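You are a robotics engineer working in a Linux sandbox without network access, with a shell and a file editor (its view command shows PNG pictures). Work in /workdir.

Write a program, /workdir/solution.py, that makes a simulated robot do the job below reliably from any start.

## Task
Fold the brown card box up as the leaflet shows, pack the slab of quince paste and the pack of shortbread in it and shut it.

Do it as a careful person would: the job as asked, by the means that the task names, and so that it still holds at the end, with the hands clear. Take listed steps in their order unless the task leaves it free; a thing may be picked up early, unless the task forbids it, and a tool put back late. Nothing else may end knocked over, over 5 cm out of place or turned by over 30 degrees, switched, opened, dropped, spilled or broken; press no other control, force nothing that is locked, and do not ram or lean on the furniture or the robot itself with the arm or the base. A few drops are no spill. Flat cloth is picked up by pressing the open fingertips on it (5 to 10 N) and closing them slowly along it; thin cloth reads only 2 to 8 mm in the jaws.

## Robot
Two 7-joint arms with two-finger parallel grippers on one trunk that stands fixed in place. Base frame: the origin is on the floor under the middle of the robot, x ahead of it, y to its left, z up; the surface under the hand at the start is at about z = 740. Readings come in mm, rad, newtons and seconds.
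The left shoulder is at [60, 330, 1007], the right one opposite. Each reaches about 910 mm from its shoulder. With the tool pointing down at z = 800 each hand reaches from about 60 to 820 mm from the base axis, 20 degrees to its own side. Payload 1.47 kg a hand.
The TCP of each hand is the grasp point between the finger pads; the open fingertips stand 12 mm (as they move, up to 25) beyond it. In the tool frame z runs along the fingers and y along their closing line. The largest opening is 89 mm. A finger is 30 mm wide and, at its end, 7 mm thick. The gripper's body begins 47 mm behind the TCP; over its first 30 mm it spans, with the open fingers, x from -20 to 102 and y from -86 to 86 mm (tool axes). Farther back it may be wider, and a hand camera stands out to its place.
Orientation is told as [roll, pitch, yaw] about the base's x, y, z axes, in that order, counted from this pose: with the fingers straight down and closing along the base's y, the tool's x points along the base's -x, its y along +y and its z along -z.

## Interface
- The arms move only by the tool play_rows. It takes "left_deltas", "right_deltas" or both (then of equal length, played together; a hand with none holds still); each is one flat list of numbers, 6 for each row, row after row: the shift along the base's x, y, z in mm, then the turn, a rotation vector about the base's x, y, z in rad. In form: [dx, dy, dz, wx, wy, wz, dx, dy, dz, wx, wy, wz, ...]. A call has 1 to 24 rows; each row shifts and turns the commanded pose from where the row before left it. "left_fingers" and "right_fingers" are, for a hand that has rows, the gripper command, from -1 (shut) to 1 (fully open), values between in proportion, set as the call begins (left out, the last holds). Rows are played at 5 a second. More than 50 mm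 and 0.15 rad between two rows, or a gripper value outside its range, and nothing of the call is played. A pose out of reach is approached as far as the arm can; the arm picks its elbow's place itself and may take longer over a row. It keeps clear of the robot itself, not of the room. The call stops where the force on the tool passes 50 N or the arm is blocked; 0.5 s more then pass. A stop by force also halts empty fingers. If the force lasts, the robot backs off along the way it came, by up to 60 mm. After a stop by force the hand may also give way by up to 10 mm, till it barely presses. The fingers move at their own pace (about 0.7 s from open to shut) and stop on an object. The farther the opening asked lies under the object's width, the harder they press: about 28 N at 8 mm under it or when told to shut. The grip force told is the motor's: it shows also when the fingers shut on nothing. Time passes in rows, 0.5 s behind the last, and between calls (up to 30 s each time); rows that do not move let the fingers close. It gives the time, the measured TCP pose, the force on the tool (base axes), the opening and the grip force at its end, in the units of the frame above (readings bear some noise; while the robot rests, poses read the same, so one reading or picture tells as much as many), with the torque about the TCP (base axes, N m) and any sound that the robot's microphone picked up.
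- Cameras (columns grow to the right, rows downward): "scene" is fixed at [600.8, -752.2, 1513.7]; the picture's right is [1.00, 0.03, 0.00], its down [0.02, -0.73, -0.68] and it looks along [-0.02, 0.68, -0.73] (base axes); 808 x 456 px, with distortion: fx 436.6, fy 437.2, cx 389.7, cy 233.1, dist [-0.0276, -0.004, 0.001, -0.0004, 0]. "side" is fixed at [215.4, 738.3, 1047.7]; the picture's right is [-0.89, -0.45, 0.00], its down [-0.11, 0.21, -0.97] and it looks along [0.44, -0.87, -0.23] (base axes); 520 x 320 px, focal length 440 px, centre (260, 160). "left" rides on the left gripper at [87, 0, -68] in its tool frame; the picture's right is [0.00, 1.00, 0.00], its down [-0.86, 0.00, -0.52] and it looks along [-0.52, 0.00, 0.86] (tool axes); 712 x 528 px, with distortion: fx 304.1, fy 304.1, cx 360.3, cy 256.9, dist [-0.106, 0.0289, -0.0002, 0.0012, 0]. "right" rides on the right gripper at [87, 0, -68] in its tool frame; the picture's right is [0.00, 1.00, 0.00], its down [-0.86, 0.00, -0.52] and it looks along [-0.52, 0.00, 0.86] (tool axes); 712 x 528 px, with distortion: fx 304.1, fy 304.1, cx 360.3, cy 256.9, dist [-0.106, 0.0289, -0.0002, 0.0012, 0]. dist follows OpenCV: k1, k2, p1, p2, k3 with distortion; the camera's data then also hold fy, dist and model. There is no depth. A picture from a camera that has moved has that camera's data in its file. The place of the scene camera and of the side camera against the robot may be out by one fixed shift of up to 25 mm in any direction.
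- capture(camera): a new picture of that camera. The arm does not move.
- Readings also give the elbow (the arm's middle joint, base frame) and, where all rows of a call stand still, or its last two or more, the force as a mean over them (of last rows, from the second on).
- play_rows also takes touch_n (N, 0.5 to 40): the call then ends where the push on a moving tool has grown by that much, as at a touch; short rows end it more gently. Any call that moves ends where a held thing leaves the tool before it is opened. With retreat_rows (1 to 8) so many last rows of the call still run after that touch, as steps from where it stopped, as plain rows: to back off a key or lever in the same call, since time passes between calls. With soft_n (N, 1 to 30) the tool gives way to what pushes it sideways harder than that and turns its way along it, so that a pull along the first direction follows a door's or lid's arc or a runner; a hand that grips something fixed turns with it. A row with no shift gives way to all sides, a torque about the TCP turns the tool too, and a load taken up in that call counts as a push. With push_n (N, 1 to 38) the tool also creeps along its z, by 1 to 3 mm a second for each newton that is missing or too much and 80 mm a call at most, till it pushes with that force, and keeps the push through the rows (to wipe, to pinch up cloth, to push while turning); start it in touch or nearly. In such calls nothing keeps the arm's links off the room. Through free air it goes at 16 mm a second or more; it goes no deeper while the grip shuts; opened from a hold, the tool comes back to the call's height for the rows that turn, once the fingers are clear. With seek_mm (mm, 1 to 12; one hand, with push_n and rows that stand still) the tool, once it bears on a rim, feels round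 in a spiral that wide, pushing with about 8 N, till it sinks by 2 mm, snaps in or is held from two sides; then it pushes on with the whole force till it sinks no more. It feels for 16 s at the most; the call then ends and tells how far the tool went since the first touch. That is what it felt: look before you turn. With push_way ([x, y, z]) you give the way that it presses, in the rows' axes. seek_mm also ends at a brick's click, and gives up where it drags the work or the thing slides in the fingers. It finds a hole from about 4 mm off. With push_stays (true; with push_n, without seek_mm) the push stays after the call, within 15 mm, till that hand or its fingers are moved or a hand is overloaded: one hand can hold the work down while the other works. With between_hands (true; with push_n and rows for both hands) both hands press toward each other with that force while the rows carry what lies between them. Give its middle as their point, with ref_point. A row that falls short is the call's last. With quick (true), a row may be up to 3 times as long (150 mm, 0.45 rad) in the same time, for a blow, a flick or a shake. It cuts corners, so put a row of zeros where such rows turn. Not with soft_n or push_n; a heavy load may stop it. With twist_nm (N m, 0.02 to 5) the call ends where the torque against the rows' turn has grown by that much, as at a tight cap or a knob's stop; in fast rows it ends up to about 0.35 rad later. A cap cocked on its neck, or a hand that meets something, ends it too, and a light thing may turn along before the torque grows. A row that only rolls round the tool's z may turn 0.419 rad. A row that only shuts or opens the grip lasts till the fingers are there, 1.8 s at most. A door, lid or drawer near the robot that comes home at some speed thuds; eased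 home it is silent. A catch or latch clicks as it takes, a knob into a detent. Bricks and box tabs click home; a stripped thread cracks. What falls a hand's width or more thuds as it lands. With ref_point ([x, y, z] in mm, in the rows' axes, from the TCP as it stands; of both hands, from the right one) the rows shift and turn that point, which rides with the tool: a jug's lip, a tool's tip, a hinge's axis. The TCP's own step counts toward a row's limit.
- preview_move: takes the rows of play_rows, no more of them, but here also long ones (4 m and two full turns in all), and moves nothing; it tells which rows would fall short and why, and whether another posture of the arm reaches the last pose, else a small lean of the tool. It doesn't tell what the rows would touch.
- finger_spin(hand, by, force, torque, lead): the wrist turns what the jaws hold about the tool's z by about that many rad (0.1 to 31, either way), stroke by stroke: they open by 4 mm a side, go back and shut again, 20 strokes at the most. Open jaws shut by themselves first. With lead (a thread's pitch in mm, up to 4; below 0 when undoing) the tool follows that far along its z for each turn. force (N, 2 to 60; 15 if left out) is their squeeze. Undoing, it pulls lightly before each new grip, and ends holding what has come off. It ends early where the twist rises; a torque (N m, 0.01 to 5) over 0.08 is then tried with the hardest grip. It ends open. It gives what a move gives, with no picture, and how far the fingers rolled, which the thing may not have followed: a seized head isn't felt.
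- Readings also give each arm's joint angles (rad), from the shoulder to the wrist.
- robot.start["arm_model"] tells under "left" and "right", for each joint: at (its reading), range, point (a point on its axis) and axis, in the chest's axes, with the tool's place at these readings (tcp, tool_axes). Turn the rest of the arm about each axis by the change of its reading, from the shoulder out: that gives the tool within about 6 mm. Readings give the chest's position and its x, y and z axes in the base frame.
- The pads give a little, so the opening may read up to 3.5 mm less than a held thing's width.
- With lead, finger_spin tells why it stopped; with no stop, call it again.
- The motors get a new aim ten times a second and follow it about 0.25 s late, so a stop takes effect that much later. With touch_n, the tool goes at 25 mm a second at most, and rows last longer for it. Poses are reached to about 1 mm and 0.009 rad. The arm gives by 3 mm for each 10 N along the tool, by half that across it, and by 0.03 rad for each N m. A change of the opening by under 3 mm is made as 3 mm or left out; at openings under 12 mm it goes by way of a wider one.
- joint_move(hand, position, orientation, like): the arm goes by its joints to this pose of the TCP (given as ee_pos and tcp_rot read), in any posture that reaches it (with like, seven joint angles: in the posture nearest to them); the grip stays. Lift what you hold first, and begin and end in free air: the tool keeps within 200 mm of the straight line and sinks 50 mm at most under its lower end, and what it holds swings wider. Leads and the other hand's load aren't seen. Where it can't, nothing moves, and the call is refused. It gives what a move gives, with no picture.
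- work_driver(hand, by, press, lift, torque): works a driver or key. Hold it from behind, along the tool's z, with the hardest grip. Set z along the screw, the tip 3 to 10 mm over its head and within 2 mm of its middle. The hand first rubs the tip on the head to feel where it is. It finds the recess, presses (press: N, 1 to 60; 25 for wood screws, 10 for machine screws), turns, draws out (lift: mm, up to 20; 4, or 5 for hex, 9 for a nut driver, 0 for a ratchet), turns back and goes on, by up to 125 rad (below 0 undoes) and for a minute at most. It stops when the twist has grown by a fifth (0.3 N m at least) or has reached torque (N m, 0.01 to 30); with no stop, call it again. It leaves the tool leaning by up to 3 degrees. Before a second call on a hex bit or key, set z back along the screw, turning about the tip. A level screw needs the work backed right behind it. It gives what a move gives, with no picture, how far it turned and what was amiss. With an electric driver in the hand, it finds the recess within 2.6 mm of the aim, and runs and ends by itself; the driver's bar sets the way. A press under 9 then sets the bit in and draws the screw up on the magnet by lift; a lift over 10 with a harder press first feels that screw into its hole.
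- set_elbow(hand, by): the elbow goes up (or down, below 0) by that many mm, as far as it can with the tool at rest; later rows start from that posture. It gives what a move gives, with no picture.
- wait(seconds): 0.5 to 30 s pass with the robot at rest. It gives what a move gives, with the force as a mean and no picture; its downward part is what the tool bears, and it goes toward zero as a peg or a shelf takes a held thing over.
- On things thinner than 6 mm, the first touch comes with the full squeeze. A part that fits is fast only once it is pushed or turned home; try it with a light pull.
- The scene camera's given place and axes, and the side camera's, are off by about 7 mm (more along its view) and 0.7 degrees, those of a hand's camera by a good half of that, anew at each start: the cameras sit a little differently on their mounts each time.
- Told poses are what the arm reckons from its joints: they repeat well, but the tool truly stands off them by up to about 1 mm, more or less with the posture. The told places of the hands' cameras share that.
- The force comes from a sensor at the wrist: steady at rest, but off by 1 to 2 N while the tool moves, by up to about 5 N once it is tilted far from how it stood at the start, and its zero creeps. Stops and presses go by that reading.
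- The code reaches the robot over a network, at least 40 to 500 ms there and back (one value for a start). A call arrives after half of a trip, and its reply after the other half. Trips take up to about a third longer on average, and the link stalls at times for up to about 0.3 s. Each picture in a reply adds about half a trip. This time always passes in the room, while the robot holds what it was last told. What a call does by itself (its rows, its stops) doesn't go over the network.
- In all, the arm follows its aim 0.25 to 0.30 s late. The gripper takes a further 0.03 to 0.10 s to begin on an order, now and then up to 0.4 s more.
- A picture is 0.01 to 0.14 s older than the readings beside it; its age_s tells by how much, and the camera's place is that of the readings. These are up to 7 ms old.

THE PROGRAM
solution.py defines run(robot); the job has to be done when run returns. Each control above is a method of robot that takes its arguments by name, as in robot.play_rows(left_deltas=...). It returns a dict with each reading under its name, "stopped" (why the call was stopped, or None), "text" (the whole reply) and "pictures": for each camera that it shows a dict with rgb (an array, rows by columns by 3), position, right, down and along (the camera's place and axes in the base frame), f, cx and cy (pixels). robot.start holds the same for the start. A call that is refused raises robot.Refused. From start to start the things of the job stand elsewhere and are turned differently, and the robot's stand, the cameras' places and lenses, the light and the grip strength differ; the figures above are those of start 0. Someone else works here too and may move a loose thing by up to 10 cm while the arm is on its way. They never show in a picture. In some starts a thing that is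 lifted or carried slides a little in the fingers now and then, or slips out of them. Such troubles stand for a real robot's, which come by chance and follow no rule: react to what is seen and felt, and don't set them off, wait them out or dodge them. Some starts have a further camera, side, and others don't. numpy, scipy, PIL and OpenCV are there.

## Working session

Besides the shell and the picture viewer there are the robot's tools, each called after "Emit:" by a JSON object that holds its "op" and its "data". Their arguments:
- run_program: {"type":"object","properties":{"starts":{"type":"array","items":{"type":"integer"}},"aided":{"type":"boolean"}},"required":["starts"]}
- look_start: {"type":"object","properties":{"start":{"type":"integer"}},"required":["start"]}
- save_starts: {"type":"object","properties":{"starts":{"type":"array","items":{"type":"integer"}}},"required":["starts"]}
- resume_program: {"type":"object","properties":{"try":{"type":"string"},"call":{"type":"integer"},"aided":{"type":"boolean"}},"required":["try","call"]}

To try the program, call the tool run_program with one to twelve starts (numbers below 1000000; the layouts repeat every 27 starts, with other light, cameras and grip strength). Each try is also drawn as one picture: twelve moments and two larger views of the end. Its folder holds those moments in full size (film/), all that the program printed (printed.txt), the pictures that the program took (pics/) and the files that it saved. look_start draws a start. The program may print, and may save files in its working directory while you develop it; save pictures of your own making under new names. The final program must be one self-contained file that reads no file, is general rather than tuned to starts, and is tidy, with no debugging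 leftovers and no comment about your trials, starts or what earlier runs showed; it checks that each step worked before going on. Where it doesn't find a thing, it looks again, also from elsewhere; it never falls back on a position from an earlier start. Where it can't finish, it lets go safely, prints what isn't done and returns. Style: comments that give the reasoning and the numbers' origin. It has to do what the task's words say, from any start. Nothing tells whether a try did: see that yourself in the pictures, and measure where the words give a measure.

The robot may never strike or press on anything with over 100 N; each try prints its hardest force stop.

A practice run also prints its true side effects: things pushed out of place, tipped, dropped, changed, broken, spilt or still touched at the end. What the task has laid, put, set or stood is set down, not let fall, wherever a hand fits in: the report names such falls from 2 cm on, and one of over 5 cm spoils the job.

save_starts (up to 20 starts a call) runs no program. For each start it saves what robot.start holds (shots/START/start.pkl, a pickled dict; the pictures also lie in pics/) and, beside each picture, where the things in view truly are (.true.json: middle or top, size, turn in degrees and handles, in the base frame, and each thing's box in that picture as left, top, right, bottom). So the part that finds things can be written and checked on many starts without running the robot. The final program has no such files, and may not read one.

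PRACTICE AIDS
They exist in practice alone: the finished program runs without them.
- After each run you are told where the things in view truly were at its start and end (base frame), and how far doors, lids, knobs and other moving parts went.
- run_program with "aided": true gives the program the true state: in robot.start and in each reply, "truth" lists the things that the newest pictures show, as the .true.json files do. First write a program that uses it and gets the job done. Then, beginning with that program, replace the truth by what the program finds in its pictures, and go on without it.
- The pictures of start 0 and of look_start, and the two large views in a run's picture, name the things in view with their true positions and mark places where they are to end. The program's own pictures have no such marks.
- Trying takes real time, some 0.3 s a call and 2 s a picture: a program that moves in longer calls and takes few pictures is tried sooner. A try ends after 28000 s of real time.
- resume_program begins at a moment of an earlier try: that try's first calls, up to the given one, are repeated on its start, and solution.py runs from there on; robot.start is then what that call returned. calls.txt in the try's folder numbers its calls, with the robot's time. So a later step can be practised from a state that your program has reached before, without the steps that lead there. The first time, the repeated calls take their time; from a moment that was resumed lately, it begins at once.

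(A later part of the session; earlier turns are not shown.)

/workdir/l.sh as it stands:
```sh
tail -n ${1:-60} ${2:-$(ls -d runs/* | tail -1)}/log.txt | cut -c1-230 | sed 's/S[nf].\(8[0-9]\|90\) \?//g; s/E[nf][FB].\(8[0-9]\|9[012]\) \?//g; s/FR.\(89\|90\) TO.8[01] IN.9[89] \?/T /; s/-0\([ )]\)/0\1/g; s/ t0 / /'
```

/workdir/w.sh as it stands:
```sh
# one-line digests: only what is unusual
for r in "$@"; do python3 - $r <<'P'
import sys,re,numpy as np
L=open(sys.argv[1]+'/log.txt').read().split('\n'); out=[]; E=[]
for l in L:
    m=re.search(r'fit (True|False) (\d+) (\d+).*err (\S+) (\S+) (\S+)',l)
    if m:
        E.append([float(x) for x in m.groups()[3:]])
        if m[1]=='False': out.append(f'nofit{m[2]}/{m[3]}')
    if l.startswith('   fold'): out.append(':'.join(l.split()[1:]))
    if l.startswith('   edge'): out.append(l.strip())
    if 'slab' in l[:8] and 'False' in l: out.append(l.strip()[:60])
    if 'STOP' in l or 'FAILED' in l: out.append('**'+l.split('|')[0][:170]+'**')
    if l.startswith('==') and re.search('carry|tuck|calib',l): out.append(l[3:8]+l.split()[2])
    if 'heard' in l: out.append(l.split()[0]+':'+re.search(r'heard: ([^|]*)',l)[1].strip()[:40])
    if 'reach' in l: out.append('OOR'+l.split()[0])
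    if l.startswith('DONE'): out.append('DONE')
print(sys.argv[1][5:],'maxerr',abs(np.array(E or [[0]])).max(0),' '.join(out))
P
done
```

Emit:
{"op": "run_program", "data": {"starts": [59,63,64,96,70], "aided": true}}

```text
start 59: the program ran to its end; ended at 988 s after 381 calls; force stops 1, the hardest at 50 N; side effects: none; picture: runs/062_start59/film.png
truly, at the start (base frame, mm): brown card box middle [562.0, -204.0, 741.0], turned 7.0 degrees; slab of quince paste middle [723.0, -504.0, 748.0], turned -29.0 degrees; brown card box inside top [562.0, -202.0, 743.0], turned 7.0 degrees; pack of shortbread middle [627.0, 379.0, 748.0], turned -13.0 degrees; brown card box lid flap middle [522.0, 121.0, 741.0], turned to 0.0 degrees (shut 90.0, open 0.0); brown card box left lid wing middle [431.0, 8.0, 741.0], turned to 0.0 degrees (shut 90.0, open 0.0); brown card box lid middle [535.0, 17.0, 741.0], turned to 0.0 degrees (shut 90.0, open 0.0); brown card box right lid wing middle [637.0, 33.0, 741.0], turned to 0.0 degrees (shut 90.0, open 0.0); brown card box left back ear middle [435.0, -106.0, 741.0], turned to 0.0 degrees (shut 90.0, open 0.0); brown card box back wall middle [548.0, -91.0, 741.0], turned to -0.0 degrees (shut 90.0, open 0.0); brown card box right back ear middle [661.0, -78.0, 741.0], turned to 0.0 degrees (shut 90.0, open 0.0); brown card box left side middle [449.0, -218.0, 741.0], turned to -0.0 degrees (shut 90.0, open 0.0); brown card box right side middle [675.0, -190.0, 741.0], turned to -0.0 degrees (shut 90.0, open 0.0)
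truly, at the end (base frame, mm): brown card box middle [520.0, -124.0, 741.0], turned 0.0 degrees; slab of quince paste middle [521.0, -151.0, 751.0], turned 0.0 degrees; brown card box inside top [520.0, -123.0, 743.0], turned 0.0 degrees; pack of shortbread middle [522.0, -88.0, 751.0], turned 0.0 degrees; brown card box wall top middle [520.0, -208.0, 797.0], turned to 81.2 degrees (shut 90.0, open 0.0); brown card box front wall middle [520.0, -211.0, 769.0], turned to 89.6 degrees (shut 90.0, open 0.0); brown card box inner wall middle [520.0, -204.0, 770.0], turned to 98.0 degrees (shut 90.0, open 0.0); brown card box left front ear middle [462.0, -208.0, 769.0], turned to 89.6 degrees (shut 90.0, open 0.0); brown card box lid flap middle [520.0, -200.0, 770.0], turned to 86.5 degrees (shut 90.0, open 0.0); brown card box right front ear middle [577.0, -208.0, 769.0], turned to 89.6 degrees (shut 90.0, open 0.0); brown card box lid middle [520.0, -117.0, 795.0], turned to 93.3 degrees (shut 90.0, open 0.0); brown card box left side middle [433.0, -124.0, 769.0], turned to 89.5 degrees (shut 90.0, open 0.0); brown card box left lid wing middle [439.0, -120.0, 773.0], turned to 91.8 degrees (shut 90.0, open 0.0); brown card box right lid wing middle [601.0, -121.0, 773.0], turned to 91.9 degrees (shut 90.0, open 0.0); brown card box right side middle [607.0, -125.0, 769.0], turned to 89.5 degrees (shut 90.0, open 0.0); brown card box back wall middle [520.0, -37.0, 769.0], turned to 87.8 degrees (shut 90.0, open 0.0)
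truly, parts that move: brown card box lid flap turns from 90 (shut) to 0 (open) degrees: 0 at the start, 0 to 108.5 on the way, 86.5 at the end; brown card box left lid wing turns from 90 (shut) to 0 (open) degrees: 0 at the start, 0 to 153.6 on the way, 91.8 at the end; brown card box lid turns from 90 (shut) to 0 (open) degrees: 0 at the start, -0.4 to 93.3 on the way, 93.3 at the end; brown card box right lid wing turns from 90 (shut) to 0 (open) degrees: 0 at the start, 0 to 153.9 on the way, 91.9 at the end; brown card box left back ear turns from 90 (shut) to 0 (open) degrees: 0 at the start, -2.6 to 149.9 on the way, 89.5 at the end; brown card box back wall turns from 90 (shut) to 0 (open) degrees: -0 at the start, -2.1 to 90.4 on the way, 87.8 at the end; brown card box right back ear turns from 90 (shut) to 0 (open) degrees: 0 at the start, -1.6 to 153.3 on the way, 89.5 at the end; brown card box left side turns from 90 (shut) to 0 (open) degrees: -0 at the start, -0 to 135.8 on the way, 89.5 at the end

start 63: the program ran to its end; ended at 886 s after 368 calls; force stops 0; side effects: none; picture: runs/062_start63/film.png
truly, at the start (base frame, mm): brown card box middle [517.0, -196.0, 741.0], turned 12.0 degrees; slab of quince paste middle [549.0, -515.0, 748.0], turned 104.0 degrees; brown card box inside top [516.0, -195.0, 743.0], turned 12.0 degrees; pack of shortbread middle [706.0, 264.0, 748.0], turned -105.0 degrees; brown card box left front ear middle [429.0, -331.0, 741.0], turned to -0.0 degrees (shut 90.0, open 0.0); brown card box inner wall middle [554.0, -368.0, 741.0], turned to -0.0 degrees (shut 90.0, open 0.0); brown card box wall top middle [547.0, -338.0, 741.0], turned to -0.0 degrees (shut 90.0, open 0.0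); brown card box front wall middle [541.0, -308.0, 741.0], turned to -0.0 degrees (shut 90.0, open 0.0); brown card box left side middle [405.0, -221.0, 741.0], turned to -0.0 degrees (shut 90.0, open 0.0); brown card box right front ear middle [652.0, -282.0, 741.0], turned to -0.0 degrees (shut 90.0, open 0.0); brown card box left back ear middle [381.0, -110.0, 741.0], turned to 0.0 degrees (shut 90.0, open 0.0); brown card box right side middle [628.0, -172.0, 741.0], turned to -0.0 degrees (shut 90.0, open 0.0)
truly, at the end (base frame, mm): brown card box middle [457.0, -128.0, 741.0], turned 1.0 degrees; slab of quince paste middle [463.0, -161.0, 751.0], turned -178.0 degrees; brown card box inside top [457.0, -127.0, 743.0], turned 1.0 degrees; pack of shortbread middle [459.0, -90.0, 751.0], turned -178.0 degrees; brown card box wall top middle [458.0, -212.0, 797.0], turned to 81.1 degrees (shut 90.0, open 0.0); brown card box front wall middle [458.0, -215.0, 769.0], turned to 89.6 degrees (shut 90.0, open 0.0); brown card box inner wall middle [458.0, -208.0, 770.0], turned to 98.0 degrees (shut 90.0, open 0.0); brown card box left front ear middle [401.0, -212.0, 769.0], turned to 89.6 degrees (shut 90.0, open 0.0); brown card box lid flap middle [458.0, -205.0, 770.0], turned to 88.9 degrees (shut 90.0, open 0.0); brown card box right front ear middle [516.0, -211.0, 769.0], turned to 89.6 degrees (shut 90.0, open 0.0); brown card box lid middle [457.0, -123.0, 795.0], turned to 91.4 degrees (shut 90.0, open 0.0); brown card box left lid wing middle [376.0, -127.0, 773.0], turned to 91.7 degrees (shut 90.0, open 0.0); brown card box left side middle [371.0, -129.0, 769.0], turned to 89.4 degrees (shut 90.0, open 0.0); brown card box right lid wing middle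 [539.0, -125.0, 773.0], turned to 92.1 degrees (shut 90.0, open 0.0); brown card box right side middle [544.0, -127.0, 769.0], turned to 89.4 degrees (shut 90.0, open 0.0); brown card box back wall middle [457.0, -42.0, 769.0], turned to 90.0 degrees (shut 90.0, open 0.0)
truly, parts that move: brown card box left front ear turns from 90 (shut) to 0 (open) degrees: -0 at the start, -4.6 to 142 on the way, 89.6 at the end; brown card box inner wall turns from 90 (shut) to 0 (open) degrees: -0 at the start, -0.5 to 108 on the way, 98 at the end; brown card box wall top turns from 90 (shut) to 0 (open) degrees: -0 at the start, -0.1 to 94.2 on the way, 81.1 at the end; brown card box front wall turns from 90 (shut) to 0 (open) degrees: -0 at the start, -0 to 92.1 on the way, 89.6 at the end; brown card box left side turns from 90 (shut) to 0 (open) degrees: -0 at the start, -0 to 136.9 on the way, 89.4 at the end; brown card box right front ear turns from 90 (shut) to 0 (open) degrees: -0 at the start, -3.3 to 142.6 on the way, 89.6 at the end; brown card box left back ear turns from 90 (shut) to 0 (open) degrees: 0 at the start, -4.6 to 152.6 on the way, 89.6 at the end; brown card box right side turns from 90 (shut) to 0 (open) degrees: -0 at the start, -0 to 136.2 on the way, 89.4 at the end

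start 64: the program ran to its end; ended at 124 s after 48 calls; force stops 0; side effects: none; picture: runs/062_start64/film.png
truly, at the start (base frame, mm): brown card box middle [570.0, -191.0, 741.0], turned 17.0 degrees; slab of quince paste middle [723.0, -553.0, 748.0], turned 89.0 degrees; brown card box inside top [569.0, -190.0, 743.0], turned 17.0 degrees; pack of shortbread middle [679.0, 249.0, 748.0], turned -151.0 degrees; brown card box lid middle [506.0, 23.0, 741.0], turned to -0.0 degrees (shut 90.0, open 0.0); brown card box lid flap middle [476.0, 123.0, 741.0], turned to 0.0 degrees (shut 90.0, open 0.0); brown card box left lid wing middle [406.0, -4.0, 741.0], turned to 0.0 degrees (shut 90.0, open 0.0); brown card box right lid wing middle [604.0, 55.0, 741.0], turned to 0.0 degrees (shut 90.0, open 0.0); brown card box back wall middle [537.0, -82.0, 741.0], turned to -0.0 degrees (shut 90.0, open 0.0); brown card box left back ear middle [428.0, -116.0, 741.0], turned to 0.0 degrees (shut 90.0, open 0.0); brown card box right back ear middle [647.0, -51.0, 741.0], turned to 0.0 degrees (shut 90.0, open 0.0); brown card box left side middle [460.0, -224.0, 741.0], turned to -0.0 degrees (shut 90.0, open 0.0); brown card box right side middle [679.0, -159.0, 741.0], turned to -0.0 degrees (shut 90.0, open 0.0)
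truly, at the end (base frame, mm): brown card box middle [526.0, -132.0, 742.0], turned 2.0 degrees; slab of quince paste middle [723.0, -553.0, 748.0], turned 89.0 degrees; brown card box inside top [526.0, -130.0, 743.0], turned 2.0 degrees; pack of shortbread middle [681.0, 248.0, 748.0], turned -151.0 degrees; brown card box front wall middle [530.0, -246.0, 742.0], turned to 0.0 degrees (shut 90.0, open 0.0); brown card box wall top middle [531.0, -277.0, 742.0], turned to -0.1 degrees (shut 90.0, open 0.0); brown card box lid flap middle [513.0, 196.0, 742.0], turned to 0.0 degrees (shut 90.0, open 0.0); brown card box inner wall middle [533.0, -307.0, 742.0], turned to 0.1 degrees (shut 90.0, open 0.0); brown card box left front ear middle [416.0, -249.0, 742.0], turned to 0.0 degrees (shut 90.0, open 0.0); brown card box right front ear middle [644.0, -240.0, 742.0], turned to 0.0 degrees (shut 90.0, open 0.0); brown card box left side middle [412.0, -136.0, 742.0], turned to 0.0 degrees (shut 90.0, open 0.0); brown card box lid middle [517.0, 91.0, 741.0], turned to 0.0 degrees (shut 90.0, open 0.0); brown card box right side middle [640.0, -127.0, 742.0], turned to 0.0 degrees (shut 90.0, open 0.0); brown card box left lid wing middle [413.0, 91.0, 742.0], turned to 0.0 degrees (shut 90.0, open 0.0); brown card box right lid wing middle [620.0, 99.0, 742.0], turned to 0.0 degrees (shut 90.0, open 0.0)
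truly, parts that move: brown card box lid turns from 90 (shut) to 0 (open) degrees: -0 at the start, -0 to -0 on the way, 0 at the end; brown card box lid flap turns from 90 (shut) to 0 (open) degrees: 0 at the start, 0 to 0 on the way, 0 at the end; brown card box left lid wing turns from 90 (shut) to 0 (open) degrees: 0 at the start, 0 to 0 on the way, 0 at the end; brown card box right lid wing turns from 90 (shut) to 0 (open) degrees: 0 at the start, 0 to 0 on the way, 0 at the end; brown card box back wall turns from 90 (shut) to 0 (open) degrees: -0 at the start, -0 to -0 on the way, -0 at the end; brown card box left back ear turns from 90 (shut) to 0 (open) degrees: 0 at the start, 0 to 0 on the way, 0 at the end; brown card box right back ear turns from 90 (shut) to 0 (open) degrees: 0 at the start, 0 to 0 on the way, 0 at the end; brown card box left side turns from 90 (shut) to 0 (open) degrees: -0 at the start, -0 to -0 on the way, 0 at the end
FAILED the blank could not be slid to the work place

start 96: the program ran to its end; ended at 892 s after 368 calls; force stops 0; side effects: none; picture: runs/062_start96/film.png
truly, at the start (base frame, mm): brown card box middle [602.0, -15.0, 741.0], turned 165.0 degrees; slab of quince paste middle [614.0, -429.0, 748.0], turned -144.0 degrees; brown card box inside top [601.0, -17.0, 743.0], turned 165.0 degrees; pack of shortbread middle [652.0, 403.0, 748.0], turned 131.0 degrees; brown card box right lid wing middle [443.0, -208.0, 741.0], turned to 0.0 degrees (shut 90.0, open 0.0); brown card box right back ear middle [462.0, -95.0, 741.0], turned to 0.0 degrees (shut 90.0, open 0.0); brown card box lid middle [544.0, -231.0, 741.0], turned to 0.0 degrees (shut 90.0, open 0.0); brown card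 box back wall middle [572.0, -126.0, 741.0], turned to -0.0 degrees (shut 90.0, open 0.0); brown card box right front ear middle [520.0, 123.0, 741.0], turned to -0.0 degrees (shut 90.0, open 0.0); brown card box lid flap middle [518.0, -332.0, 741.0], turned to 0.0 degrees (shut 90.0, open 0.0); brown card box right side middle [491.0, 14.0, 741.0], turned to -0.0 degrees (shut 90.0, open 0.0); brown card box left lid wing middle [644.0, -261.0, 741.0], turned to 0.0 degrees (shut 90.0, open 0.0); brown card box left back ear middle [683.0, -153.0, 741.0], turned to 0.0 degrees (shut 90.0, open 0.0); brown card box wall top middle [639.0, 125.0, 741.0], turned to -0.0 degrees (shut 90.0, open 0.0); brown card box front wall middle [631.0, 95.0, 741.0], turned to -0.0 degrees (shut 90.0, open 0.0); brown card box inner wall middle [647.0, 155.0, 741.0], turned to -0.0 degrees (shut 90.0, open 0.0)
truly, at the end (base frame, mm): brown card box middle [561.0, 111.0, 741.0], turned -179.0 degrees; slab of quince paste middle [563.0, 143.0, 751.0], turned -179.0 degrees; brown card box inside top [561.0, 110.0, 743.0], turned -179.0 degrees; pack of shortbread middle [565.0, 73.0, 751.0], turned -179.0 degrees; brown card box wall top middle [559.0, 195.0, 797.0], turned to 81.2 degrees (shut 90.0, open 0.0); brown card box front wall middle [559.0, 198.0, 769.0], turned to 89.6 degrees (shut 90.0, open 0.0); brown card box inner wall middle [559.0, 191.0, 770.0], turned to 98.0 degrees (shut 90.0, open 0.0); brown card box right front ear middle [502.0, 193.0, 769.0], turned to 89.6 degrees (shut 90.0, open 0.0); brown card box lid flap middle [559.0, 188.0, 770.0], turned to 88.9 degrees (shut 90.0, open 0.0); brown card box left front ear middle [617.0, 196.0, 769.0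], turned to 89.6 degrees (shut 90.0, open 0.0); brown card box lid middle [561.0, 106.0, 795.0], turned to 91.3 degrees (shut 90.0, open 0.0); brown card box right lid wing middle [480.0, 107.0, 773.0], turned to 91.2 degrees (shut 90.0, open 0.0); brown card box right side middle [475.0, 109.0, 769.0], turned to 89.4 degrees (shut 90.0, open 0.0); brown card box left lid wing middle [643.0, 111.0, 773.0], turned to 92.0 degrees (shut 90.0, open 0.0); brown card box left side middle [648.0, 114.0, 769.0], turned to 89.4 degrees (shut 90.0, open 0.0); brown card box back wall middle [564.0, 25.0, 769.0], turned to 89.9 degrees (shut 90.0, open 0.0)
truly, parts that move: brown card box right lid wing turns from 90 (shut) to 0 (open) degrees: 0 at the start, 0 to 152.7 on the way, 91.2 at the end; brown card box right back ear turns from 90 (shut) to 0 (open) degrees: 0 at the start, -4.5 to 150.4 on the way, 89.6 at the end; brown card box lid turns from 90 (shut) to 0 (open) degrees: 0 at the start, -0.3 to 91.3 on the way, 91.3 at the end; brown card box back wall turns from 90 (shut) to 0 (open) degrees: -0 at the start, -1.4 to 90.5 on the way, 89.9 at the end; brown card box right front ear turns from 90 (shut) to 0 (open) degrees: -0 at the start, -4.5 to 143.6 on the way, 89.6 at the end; brown card box lid flap turns from 90 (shut) to 0 (open) degrees: 0 at the start, -0.1 to 108.5 on the way, 88.9 at the end; brown card box right side turns from 90 (shut) to 0 (open) degrees: -0 at the start, -0 to 136.9 on the way, 89.4 at the end; brown card box left lid wing turns from 90 (shut) to 0 (open) degrees: 0 at the start, 0 to 154.1 on the way, 92 at the end

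start 70: the program ran to its end; ended at 893 s after 369 calls; force stops 0; side effects: none; picture: runs/062_start70/film.png
truly, at the start (base frame, mm): brown card box middle [576.0, -244.0, 741.0], turned -15.0 degrees; slab of quince paste middle [689.0, -569.0, 748.0], turned -19.0 degrees; brown card box inside top [576.0, -242.0, 743.0], turned -15.0 degrees; pack of shortbread middle [608.0, 281.0, 748.0], turned -95.0 degrees; brown card box left lid wing middle [534.0, 1.0, 741.0], turned to 0.0 degrees (shut 90.0, open 0.0); brown card box left back ear middle [494.0, -106.0, 741.0], turned to 0.0 degrees (shut 90.0, open 0.0); brown card box inner wall middle [531.0, -414.0, 741.0], turned to -0.0 degrees (shut 90.0, open 0.0); brown card box wall top middle [539.0, -384.0, 741.0], turned to -0.0 degrees (shut 90.0, open 0.0); brown card box left front ear middle [437.0, -324.0, 741.0], turned to -0.0 degrees (shut 90.0, open 0.0); brown card box lid middle [633.0, -28.0, 741.0], turned to 0.0 degrees (shut 90.0, open 0.0); brown card box front wall middle [546.0, -355.0, 741.0], turned to -0.0 degrees (shut 90.0, open 0.0); brown card box lid flap middle [660.0, 73.0, 741.0], turned to 0.0 degrees (shut 90.0, open 0.0); brown card box back wall middle [605.0, -134.0, 741.0], turned to -0.0 degrees (shut 90.0, open 0.0); brown card box left side middle [465.0, -215.0, 741.0], turned to -0.0 degrees (shut 90.0, open 0.0); brown card box right front ear middle [657.0, -382.0, 741.0], turned to -0.0 degrees (shut 90.0, open 0.0); brown card box right lid wing middle [734.0, -51.0, 741.0], turned to 0.0 degrees (shut 90.0, open 0.0)
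truly, at the end (base frame, mm): brown card box middle [512.0, -125.0, 741.0], turned -4.0 degrees; slab of quince paste middle [514.0, -157.0, 751.0], turned -3.0 degrees; brown card box inside top [512.0, -123.0, 743.0], turned -4.0 degrees; pack of shortbread middle [515.0, -88.0, 751.0], turned 177.0 degrees; brown card box wall top middle [506.0, -208.0, 797.0], turned to 81.2 degrees (shut 90.0, open 0.0); brown card box front wall middle [506.0, -212.0, 769.0], turned to 89.6 degrees (shut 90.0, open 0.0); brown card box inner wall middle [507.0, -204.0, 770.0], turned to 98.0 degrees (shut 90.0, open 0.0); brown card box left front ear middle [449.0, -204.0, 769.0], turned to 89.6 degrees (shut 90.0, open 0.0); brown card box lid flap middle [507.0, -201.0, 769.0], turned to 88.8 degrees (shut 90.0, open 0.0); brown card box right front ear middle [564.0, -212.0, 769.0], turned to 89.6 degrees (shut 90.0, open 0.0); brown card box lid middle [512.0, -120.0, 794.0], turned to 91.4 degrees (shut 90.0, open 0.0); brown card box left lid wing middle [431.0, -118.0, 773.0], turned to 92.0 degrees (shut 90.0, open 0.0); brown card box left side middle [425.0, -119.0, 769.0], turned to 89.4 degrees (shut 90.0, open 0.0); brown card box right lid wing middle [593.0, -128.0, 773.0], turned to 91.1 degrees (shut 90.0, open 0.0); brown card box right side middle [598.0, -130.0, 769.0], turned to 89.4 degrees (shut 90.0, open 0.0); brown card box back wall middle [517.0, -38.0, 769.0], turned to 90.0 degrees (shut 90.0, open 0.0)
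truly, parts that move: brown card box left lid wing turns from 90 (shut) to 0 (open) degrees: 0 at the start, 0 to 154 on the way, 92 at the end; brown card box left back ear turns from 90 (shut) to 0 (open) degrees: 0 at the start, -2.4 to 149.9 on the way, 89.6 at the end; brown card box inner wall turns from 90 (shut) to 0 (open) degrees: -0 at the start, -1.3 to 106.1 on the way, 98 at the end; brown card box wall top turns from 90 (shut) to 0 (open) degrees: -0 at the start, -0 to 96.2 on the way, 81.2 at the end; brown card box left front ear turns from 90 (shut) to 0 (open) degrees: -0 at the start, -2.4 to 144.1 on the way, 89.6 at the end; brown card box lid turns from 90 (shut) to 0 (open) degrees: 0 at the start, -0.4 to 91.4 on the way, 91.4 at the end; brown card box front wall turns from 90 (shut) to 0 (open) degrees: -0 at the start, -0 to 91.8 on the way, 89.6 at the end; brown card box lid flap turns from 90 (shut) to 0 (open) degrees: 0 at the start, 0 to 109.3 on the way, 88.8 at the end
```

```bash
cd /workdir; sh w.sh runs/062*
```

```text
062_start59 maxerr [6.7 1.7 0.9] edge 414.0 calib37 nofit39/153 Sf:82.3:0.29 nofit8/33 Sn:83.4:0.38 EnF:86.6:0.43 EfF:87.9:0.49 EfB:86.5:0.47 EnB:89.4:0.46 TO:42.0:18.00 tuck_179 nofit14/73 198:click, click **231 lift_lid:1183 H(-30 303 92) f(1 1 0) w3 Ff(-1 -2 4) STOP stopped in row 1 (right hand): the force on the tool passed  ** BA:25.0:27.50 nofit10/72 Wf:91.3:0.37 Wn:92.4:0.44 FL:63.0:41.00 carry312 carry332 nofit62/212 BA:14.9:54.00 tuck_368 LI:90.0:28.00 DONE
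062_start63 maxerr [2.7 3.9 0.8] edge 354.0 calib17 Sf:82.4:0.37 nofit16/29 Sn:83.5:0.42 EnF:89.4:0.47 EfF:86.6:0.48 EfB:88.3:0.48 EnB:87.4:0.46 TO:42.0:21.00 tuck_158 177:click, click BA:25.0:31.00 nofit12/108 Wf:91.9:0.38 Wn:92.6:0.45 FL:63.4:36.00 carry289 carry308 carry321 nofit27/128 BA:9.0:40.50 tuck_355 LI:90.3:146.00 DONE
062_start64 maxerr [4.1 2.1 0.2] edge 410.0 **FAILED the blank could not be slid to the work place**
062_start70 maxerr [3.  5.9 1. ] edge 410.0 calib31 nofit27/106 Sf:82.6:0.35 nofit17/58 Sn:83.6:0.40 EnF:87.2:0.43 EfF:85.6:0.50 EfB:89.5:0.46 EnB:90.5:0.43 TO:40.6:27.00 tuck_171 190:click, click BA:25.0:43.00 nofit13/75 Wf:91.0:0.43 Wn:92.6:0.48 FL:63.1:42.50 carry301 carry321 BA:14.8:36.00 tuck_356 LI:87.1:77.00 DONE
062_start96 maxerr [2.6 2.8 0.9] edge 458.0 calib27 Sf:82.1:0.39 nofit14/46 Sn:84.1:0.41 EnF:86.7:0.41 EfF:89.6:0.40 EfB:88.6:0.47 EnB:87.0:0.42 TO:42.0:27.00 tuck_169 182:click, click BA:23.8:16.00 nofit17/57 Wf:93.4:0.44 Wn:90.7:0.35 FL:62.7:38.50 carry300 carry320 BA:13.4:67.00 tuck_355 LI:89.0:55.00 DONE
```

```bash
cd /workdir && sh l.sh 300 runs/062_start64 | cut -c1-170 | grep -v '   slab' | head -60; sh l.sh 400 runs/062_start59 | grep -E '^(22[4-9]|23[0-5]) ' | cut -c1-170;  sh l.sh 400 runs/062_start59 | grep -E 'err -?[4-9]' | cut -c1-170; sh l.sh 400 runs/062_start63 | sed -n '/== carry_in 308/,/== shut_lid/p' | cut -c1-150
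```

```text
1 find_all:800 l(450 300 370) f(0 0 0) w89 J[0.3 -0.3 -0.2 1.8 -0.0 1.6 -3.0]  | 570 -191 17 
2 find_all:800 l(520 250 370) f(0 0 0) w89  
3 find_all:800 r(450 -300 370) f(1 -1 0) w89 J[-0.7 -0.3 0.6 1.8 0.2 1.6 3.0]  
4 find_all:800 r(521 -250 370) f(0 0 0) w89  
5 survey:773 l(520 251 370) f(0 0 0) w89 r(520 -250 370) f(0 0 0) w89  
   edge 410.0
   fit True 463 474 moved -1.4 0.3 0.8 err 4.1 1.4 0.2 
== get_ready 7 15s
8 push_blank:868 H(-80 362 25) f(-1 0 0) w43 F(88 -213 25) f(0 1 0) w43  
9 push_blank:871 H(-80 362 8) f(0 0 0) w43 F(88 -214 8) f(0 0 1) w43  
10 push_blank:876 F(88 -214 -1) f(0 0 0) w43 TOUCH 
11 push_blank:876 F(88 -214 -1) f(1 0 0) w43  
12 push_blank:876 H(-80 362 -1) f(0 0 0) w43 TOUCH 
13 push_blank:876 H(-80 362 -1) f(0 0 -1) w43  
14 push_blank:880 H(-6 428 -1) f(0 0 0) w43 F(-6 -142 2) f(0 0 2) w43 TOUCH | 526 -132 2 
15 survey:773 H(76 436 370) f(0 0 -1) w43 F(-69 -43 367) f(0 0 -1) w43  
   fit True 432 440 moved 0.5 -0.5 -1.6 err 3.7 1.7 0.2 
18 push_blank:868 H(81 363 25) f(0 0 -1) w43 F(89 -214 24) f(1 0 0) w43  
19 push_blank:871 H(80 363 16) f(0 0 0) w43 F(89 -214 14) f(0 0 0) w43 TOUCH 
20 survey:773 H(6 380 370) f(0 0 -1) w43 F(-15 -119 370) f(0 0 0) w43  
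   fit True 429 438 moved 0.3 -0.4 -1.6 err 3.5 1.8 0.2 
23 push_blank:868 H(81 362 24) f(0 0 0) w43 F(89 -215 25) f(1 0 0) w43  
24 push_blank:871 H(81 362 16) f(0 0 1) w43 F(88 -214 14) f(0 0 0) w43 TOUCH 
25 survey:773 H(7 380 370) f(0 0 0) w43 F(-14 -119 370) f(0 0 -1) w43  
   fit True 426 434 moved 0.1 -0.4 -1.6 err 3.4 1.8 0.2 
28 push_blank:868 H(80 362 24) f(0 0 0) w43 F(88 -214 25) f(1 0 -1) w43  
29 push_blank:871 H(80 363 16) f(0 0 0) w43 F(88 -213 16) f(1 0 -1) w43 TOUCH 
30 survey:773 H(7 379 370) f(0 0 0) w43 F(-15 -120 370) f(1 1 0) w43  
   fit True 425 434 moved -0.1 -0.3 -1.6 err 3.2 2.0 0.2 
33 push_blank:868 H(81 362 24) f(0 0 0) w43 F(88 -215 25) f(1 0 -1) w43  
34 push_blank:871 H(81 362 16) f(0 0 1) w43 F(89 -214 13) f(1 0 -1) w43 TOUCH 
35 survey:773 H(7 380 370) f(0 0 0) w43 F(-14 -119 371) f(0 0 -1) w43  
   fit True 427 434 moved -0.5 -0.2 -1.6 err 2.7 2.0 0.2 
38 push_blank:868 H(81 363 25) f(0 0 -1) w43 F(89 -214 25) f(1 1 0) w43  
39 push_blank:871 H(80 362 16) f(0 0 1) w43 F(89 -214 14) f(0 0 0) w43 TOUCH 
40 survey:773 H(8 379 370) f(0 0 0) w43 F(-14 -120 370) f(0 0 -1) w43  
   fit True 428 434 moved -0.5 -0.1 -1.6 err 2.7 2.1 0.2 
FAILED the blank could not be slid to the work place
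43 H(8 379 369) f(0 0 0) w43  
44 H(8 379 369) f(0 0 0) w53  
45 H(8 379 369) f(0 0 0) w53  
46 F(-14 -120 370) f(0 0 -1) w43  
47 F(-13 -119 369) f(0 0 0) w53  
48 F(-13 -119 369) f(0 0 0) w53  
224 hold:937 F(-1 -89 56) f(-1 -1 20) w30  
225 lift_lid:1174 H(1 346 80) f(0 0 0) w36 Ff(-1 -1 21)  | 519 -122 0 T FL=26 
227 scoop:977 H(-1 347 69) f(0 0 0) w36 Ff(-1 -1 20)  
228 scoop:978 H(0 348 23) f(0 0 0) w36 Ff(-1 -1 21)  
229 scoop:979 H(0 326 16) f(0 0 0) w36 Ff(-1 -1 20)  
230 lift_lid:1177 H(-30 301 93) f(1 0 0) w36 Ff(-1 -2 20)  | 519 -122 0 t1 T LI=8 FL=30 
231 lift_lid:1183 H(-30 303 92) f(1 1 0) w3 Ff(-1 -2 4) STOP stopped in row 1 (right hand): the force on the tool passed  | 519 -124 0 t1 T LI=11 FL=27 
232 lift_lid:1183 Hf(1 1 0) F(-2 -90 56) f(-1 -2 19) w31  | 519 -124 0 t1 T LI=11 FL=26 
233 lift_lid:1183 H(-30 302 93) f(0 3 0) w3 Ff(-1 -1 19)  | 519 -124 0 T LI=12 FL=26 
234 lift_lid:1184 H(-30 51 236) f(0 1 3) w3 Ff(-1 -1 18)  | 519 -124 0 T BA=87 LI=14 FL=6 
235 lift_lid:1185 Hf(0 1 4) Ff(-1 -2 19)  
   fit True 466 476 moved -4.4 6.4 -0.9 err 6.7 0.8 0.2 
   fit True 442 457 moved -3.0 -2.2 -1.5 err 6.2 1.1 0.2 
   fit True 400 409 moved 3.6 -2.0 1.8 err 5.6 1.4 0.1 
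   fit True 424 433 moved -0.1 0.3 0.4 err 5.3 1.2 0.1 
== carry_in 308 745s
309 carry_in:1264 H(244 396 14) f(0 0 -1) w52  
310 carry_in:1264 H(175 296 75) f(0 0 0) w43 LEFT | 459 -130 0 T FL=63 Wn=92 Wf=92 
311 survey:773 H(58 381 370) f(0 0 0) w43 F(58 -118 370) f(0 0 0) w58  | 459 -130 0 T FL=63 Wn=92 Wf=92 
   fit True 311 428 moved -3.3 2.2 0.5 err -0.7 1.5 0.1 
   slab pack True 0.76 658 192 63 true 660 191 748 -117.0 tilt 0
314 grasp:1244 H(203 318 108) f(0 0 0) w78  | 459 -130 0 T FL=63 Wn=92 Wf=92 
315 approach:1229 H(202 319 88) f(0 0 0) w78  
   slab pack True 0.69 660 191 63 true 660 191 748 -117.0 tilt 0
317 approach:1229 H(204 318 30) f(0 0 0) w78  
   slab pack True 0.65 660 191 63 true 660 191 748 -117.0 tilt 0
319 grasp:1247 H(203 317 23) f(0 0 0) w78  
320 grasp:1248 H(204 318 1) f(0 0 0) w78  
321 grasp:1249 H(204 318 1) f(0 0 0) w52  
== carry_in 321 766s
322 carry_in:1264 H(204 318 14) f(0 0 -1) w52  
323 carry_in:1264 H(0 48 75) f(0 0 -1) w52  | 459 -130 0 T FL?63 Wn=92 Wf?92 
   fit True 52 110 moved 2.9 -1.5 0.7 err 2.3 -0.1 0.8 
   slab pack True 0.55 458 -81 2 true 458 -81 822 -179.0 tilt 0
325 carry_in:1273 H(0 48 75) f(-1 0 0) w52  | 459 -130 0 T FL?63 Wn?92 Wf=92 
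326 carry_in:1274 H(0 48 9) f(-1 0 0) w52  
327 carry_in:1275 H(0 39 8) f(-1 0 0) w52  
328 carry_in:1276 H(0 38 5) f(0 0 0) w52 TOUCH 
329 carry_in:1277 H(0 38 5) f(-1 0 0) w59  
330 carry_in:1278 H(-1 38 104) f(-1 0 0) w59  
   slab pack True 0.77 461 -92 2 true 461 -92 751 -178.0 tilt 0
332 park:912 H(-20 450 200) f(-1 -1 1) w59  | 459 -130 0 T FL=63 Wn=92 Wf=92 
== shut_lid 332 786s
```

View /workdir/runs/062_start64/film.png

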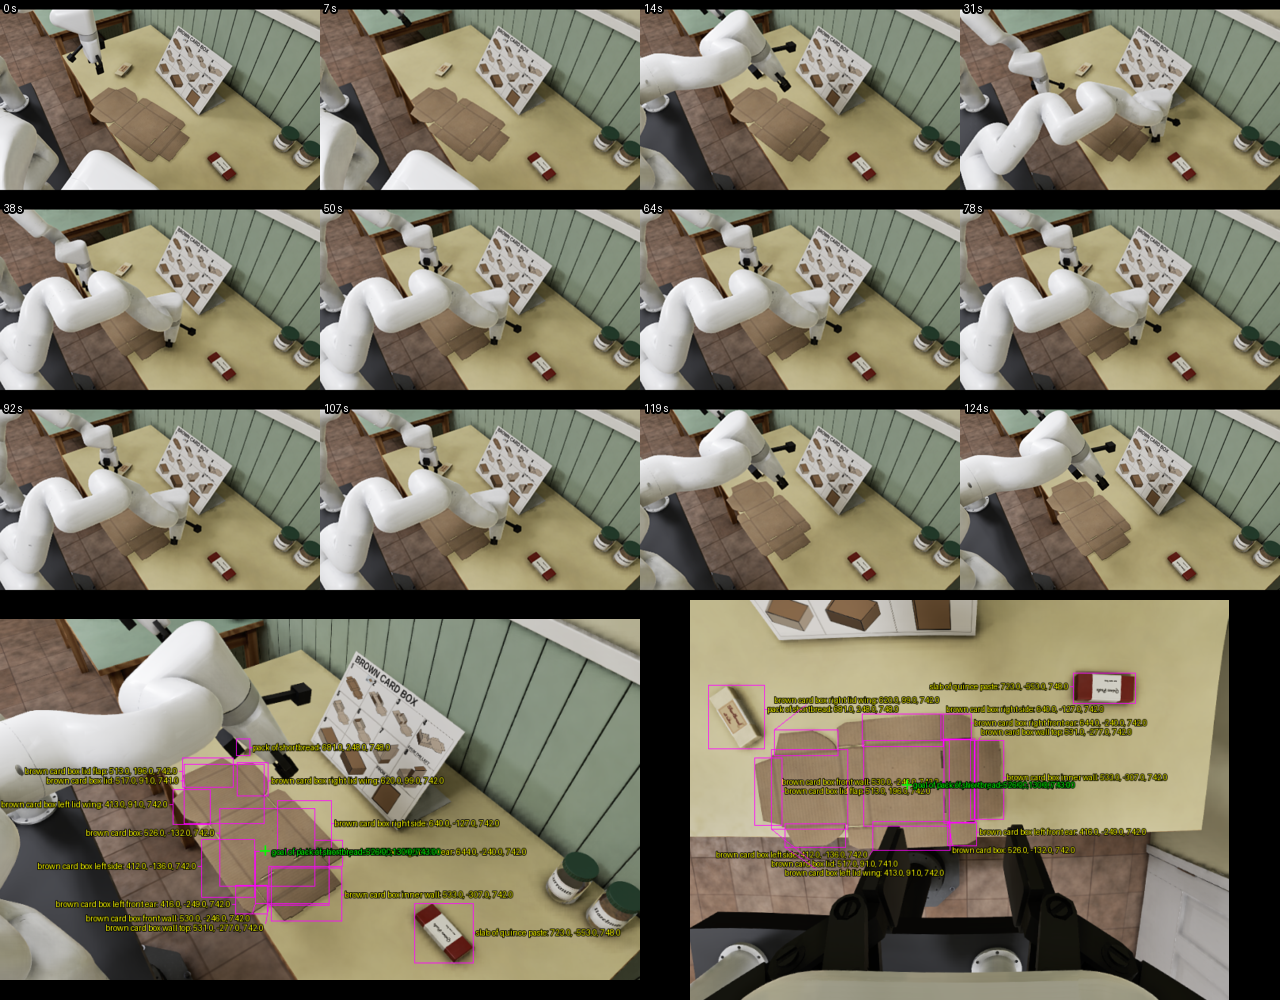

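```bash
cd /workdir && for r in runs/0[4-6]*; do [ -f $r/log.txt ] && grep -H -E 'carry[a-z_]*:.*(LEFT|w4[0-6] )' $r/log.txt | cut -c1-150; done; echo; grep -c '== carry_in' runs/0[4-6]*/log.txt | grep -v ':0' | tr '\n' ' '; echo; for r in runs/05[1-9]* runs/06*; do grep -A4 '== carry_in' $r/log.txt | grep 'slab ' | awk -v r=$r '{print r, $2,$3,$4,$5-$9,$6-$10,$7,$12,$14}'; done | head -40
```

```text
runs/050_start7/log.txt:278 carry_in:1193 F(47 -336 79) f(0 0 -1) w43 LEFT 
runs/062_start63/log.txt:310 carry_in:1264 H(175 296 75) f(-0 0 -0) w43 LEFT | 459 -130 0 t0 FR=90 TO=81 IN=98 FL=63 Sn?89 Wn=92 EnF=90 EnB?89 Sf=89 W

runs/050_start26/log.txt:2 runs/050_start7/log.txt:3 runs/051_start31/log.txt:2 runs/051_start52/log.txt:2 runs/055_start33/log.txt:2 runs/055_start35/log.txt:2 runs/055_start39/log.txt:2 runs/055_start45/log.txt:2 runs/057_start35/log.txt:2 runs/059_start54/log.txt:2 runs/059_start57/log.txt:2 runs/062_start59/log.txt:2 runs/062_start63/log.txt:3 runs/062_start70/log.txt:2 runs/062_start96/log.txt:2 
runs/051_start52 slab True 0.81 0 -1 -0 180.0 0
runs/055_start33 slab True 0.83 -2 0 -0 179.0 0
runs/055_start35 slab True 0.82 0 2 -1 179.0 0
runs/055_start39 slab True 0.80 5 0 0 179.0 1
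runs/055_start45 pack True 0.43 -3 -1 0 1.0 1
runs/057_start35 slab True 0.81 -2 1 -2 178.0 0
runs/059_start54 slab True 0.81 0 -1 -2 -1.0 0
runs/059_start57 slab True 0.80 -2 0 -4 -3.0 0
runs/062_start63 slab True 0.78 3 0 1 -180.0 1
runs/062_start63 pack True 0.55 0 0 2 -179.0 0
runs/062_start96 pack True 0.53 1 1 2 -179.0 0
```

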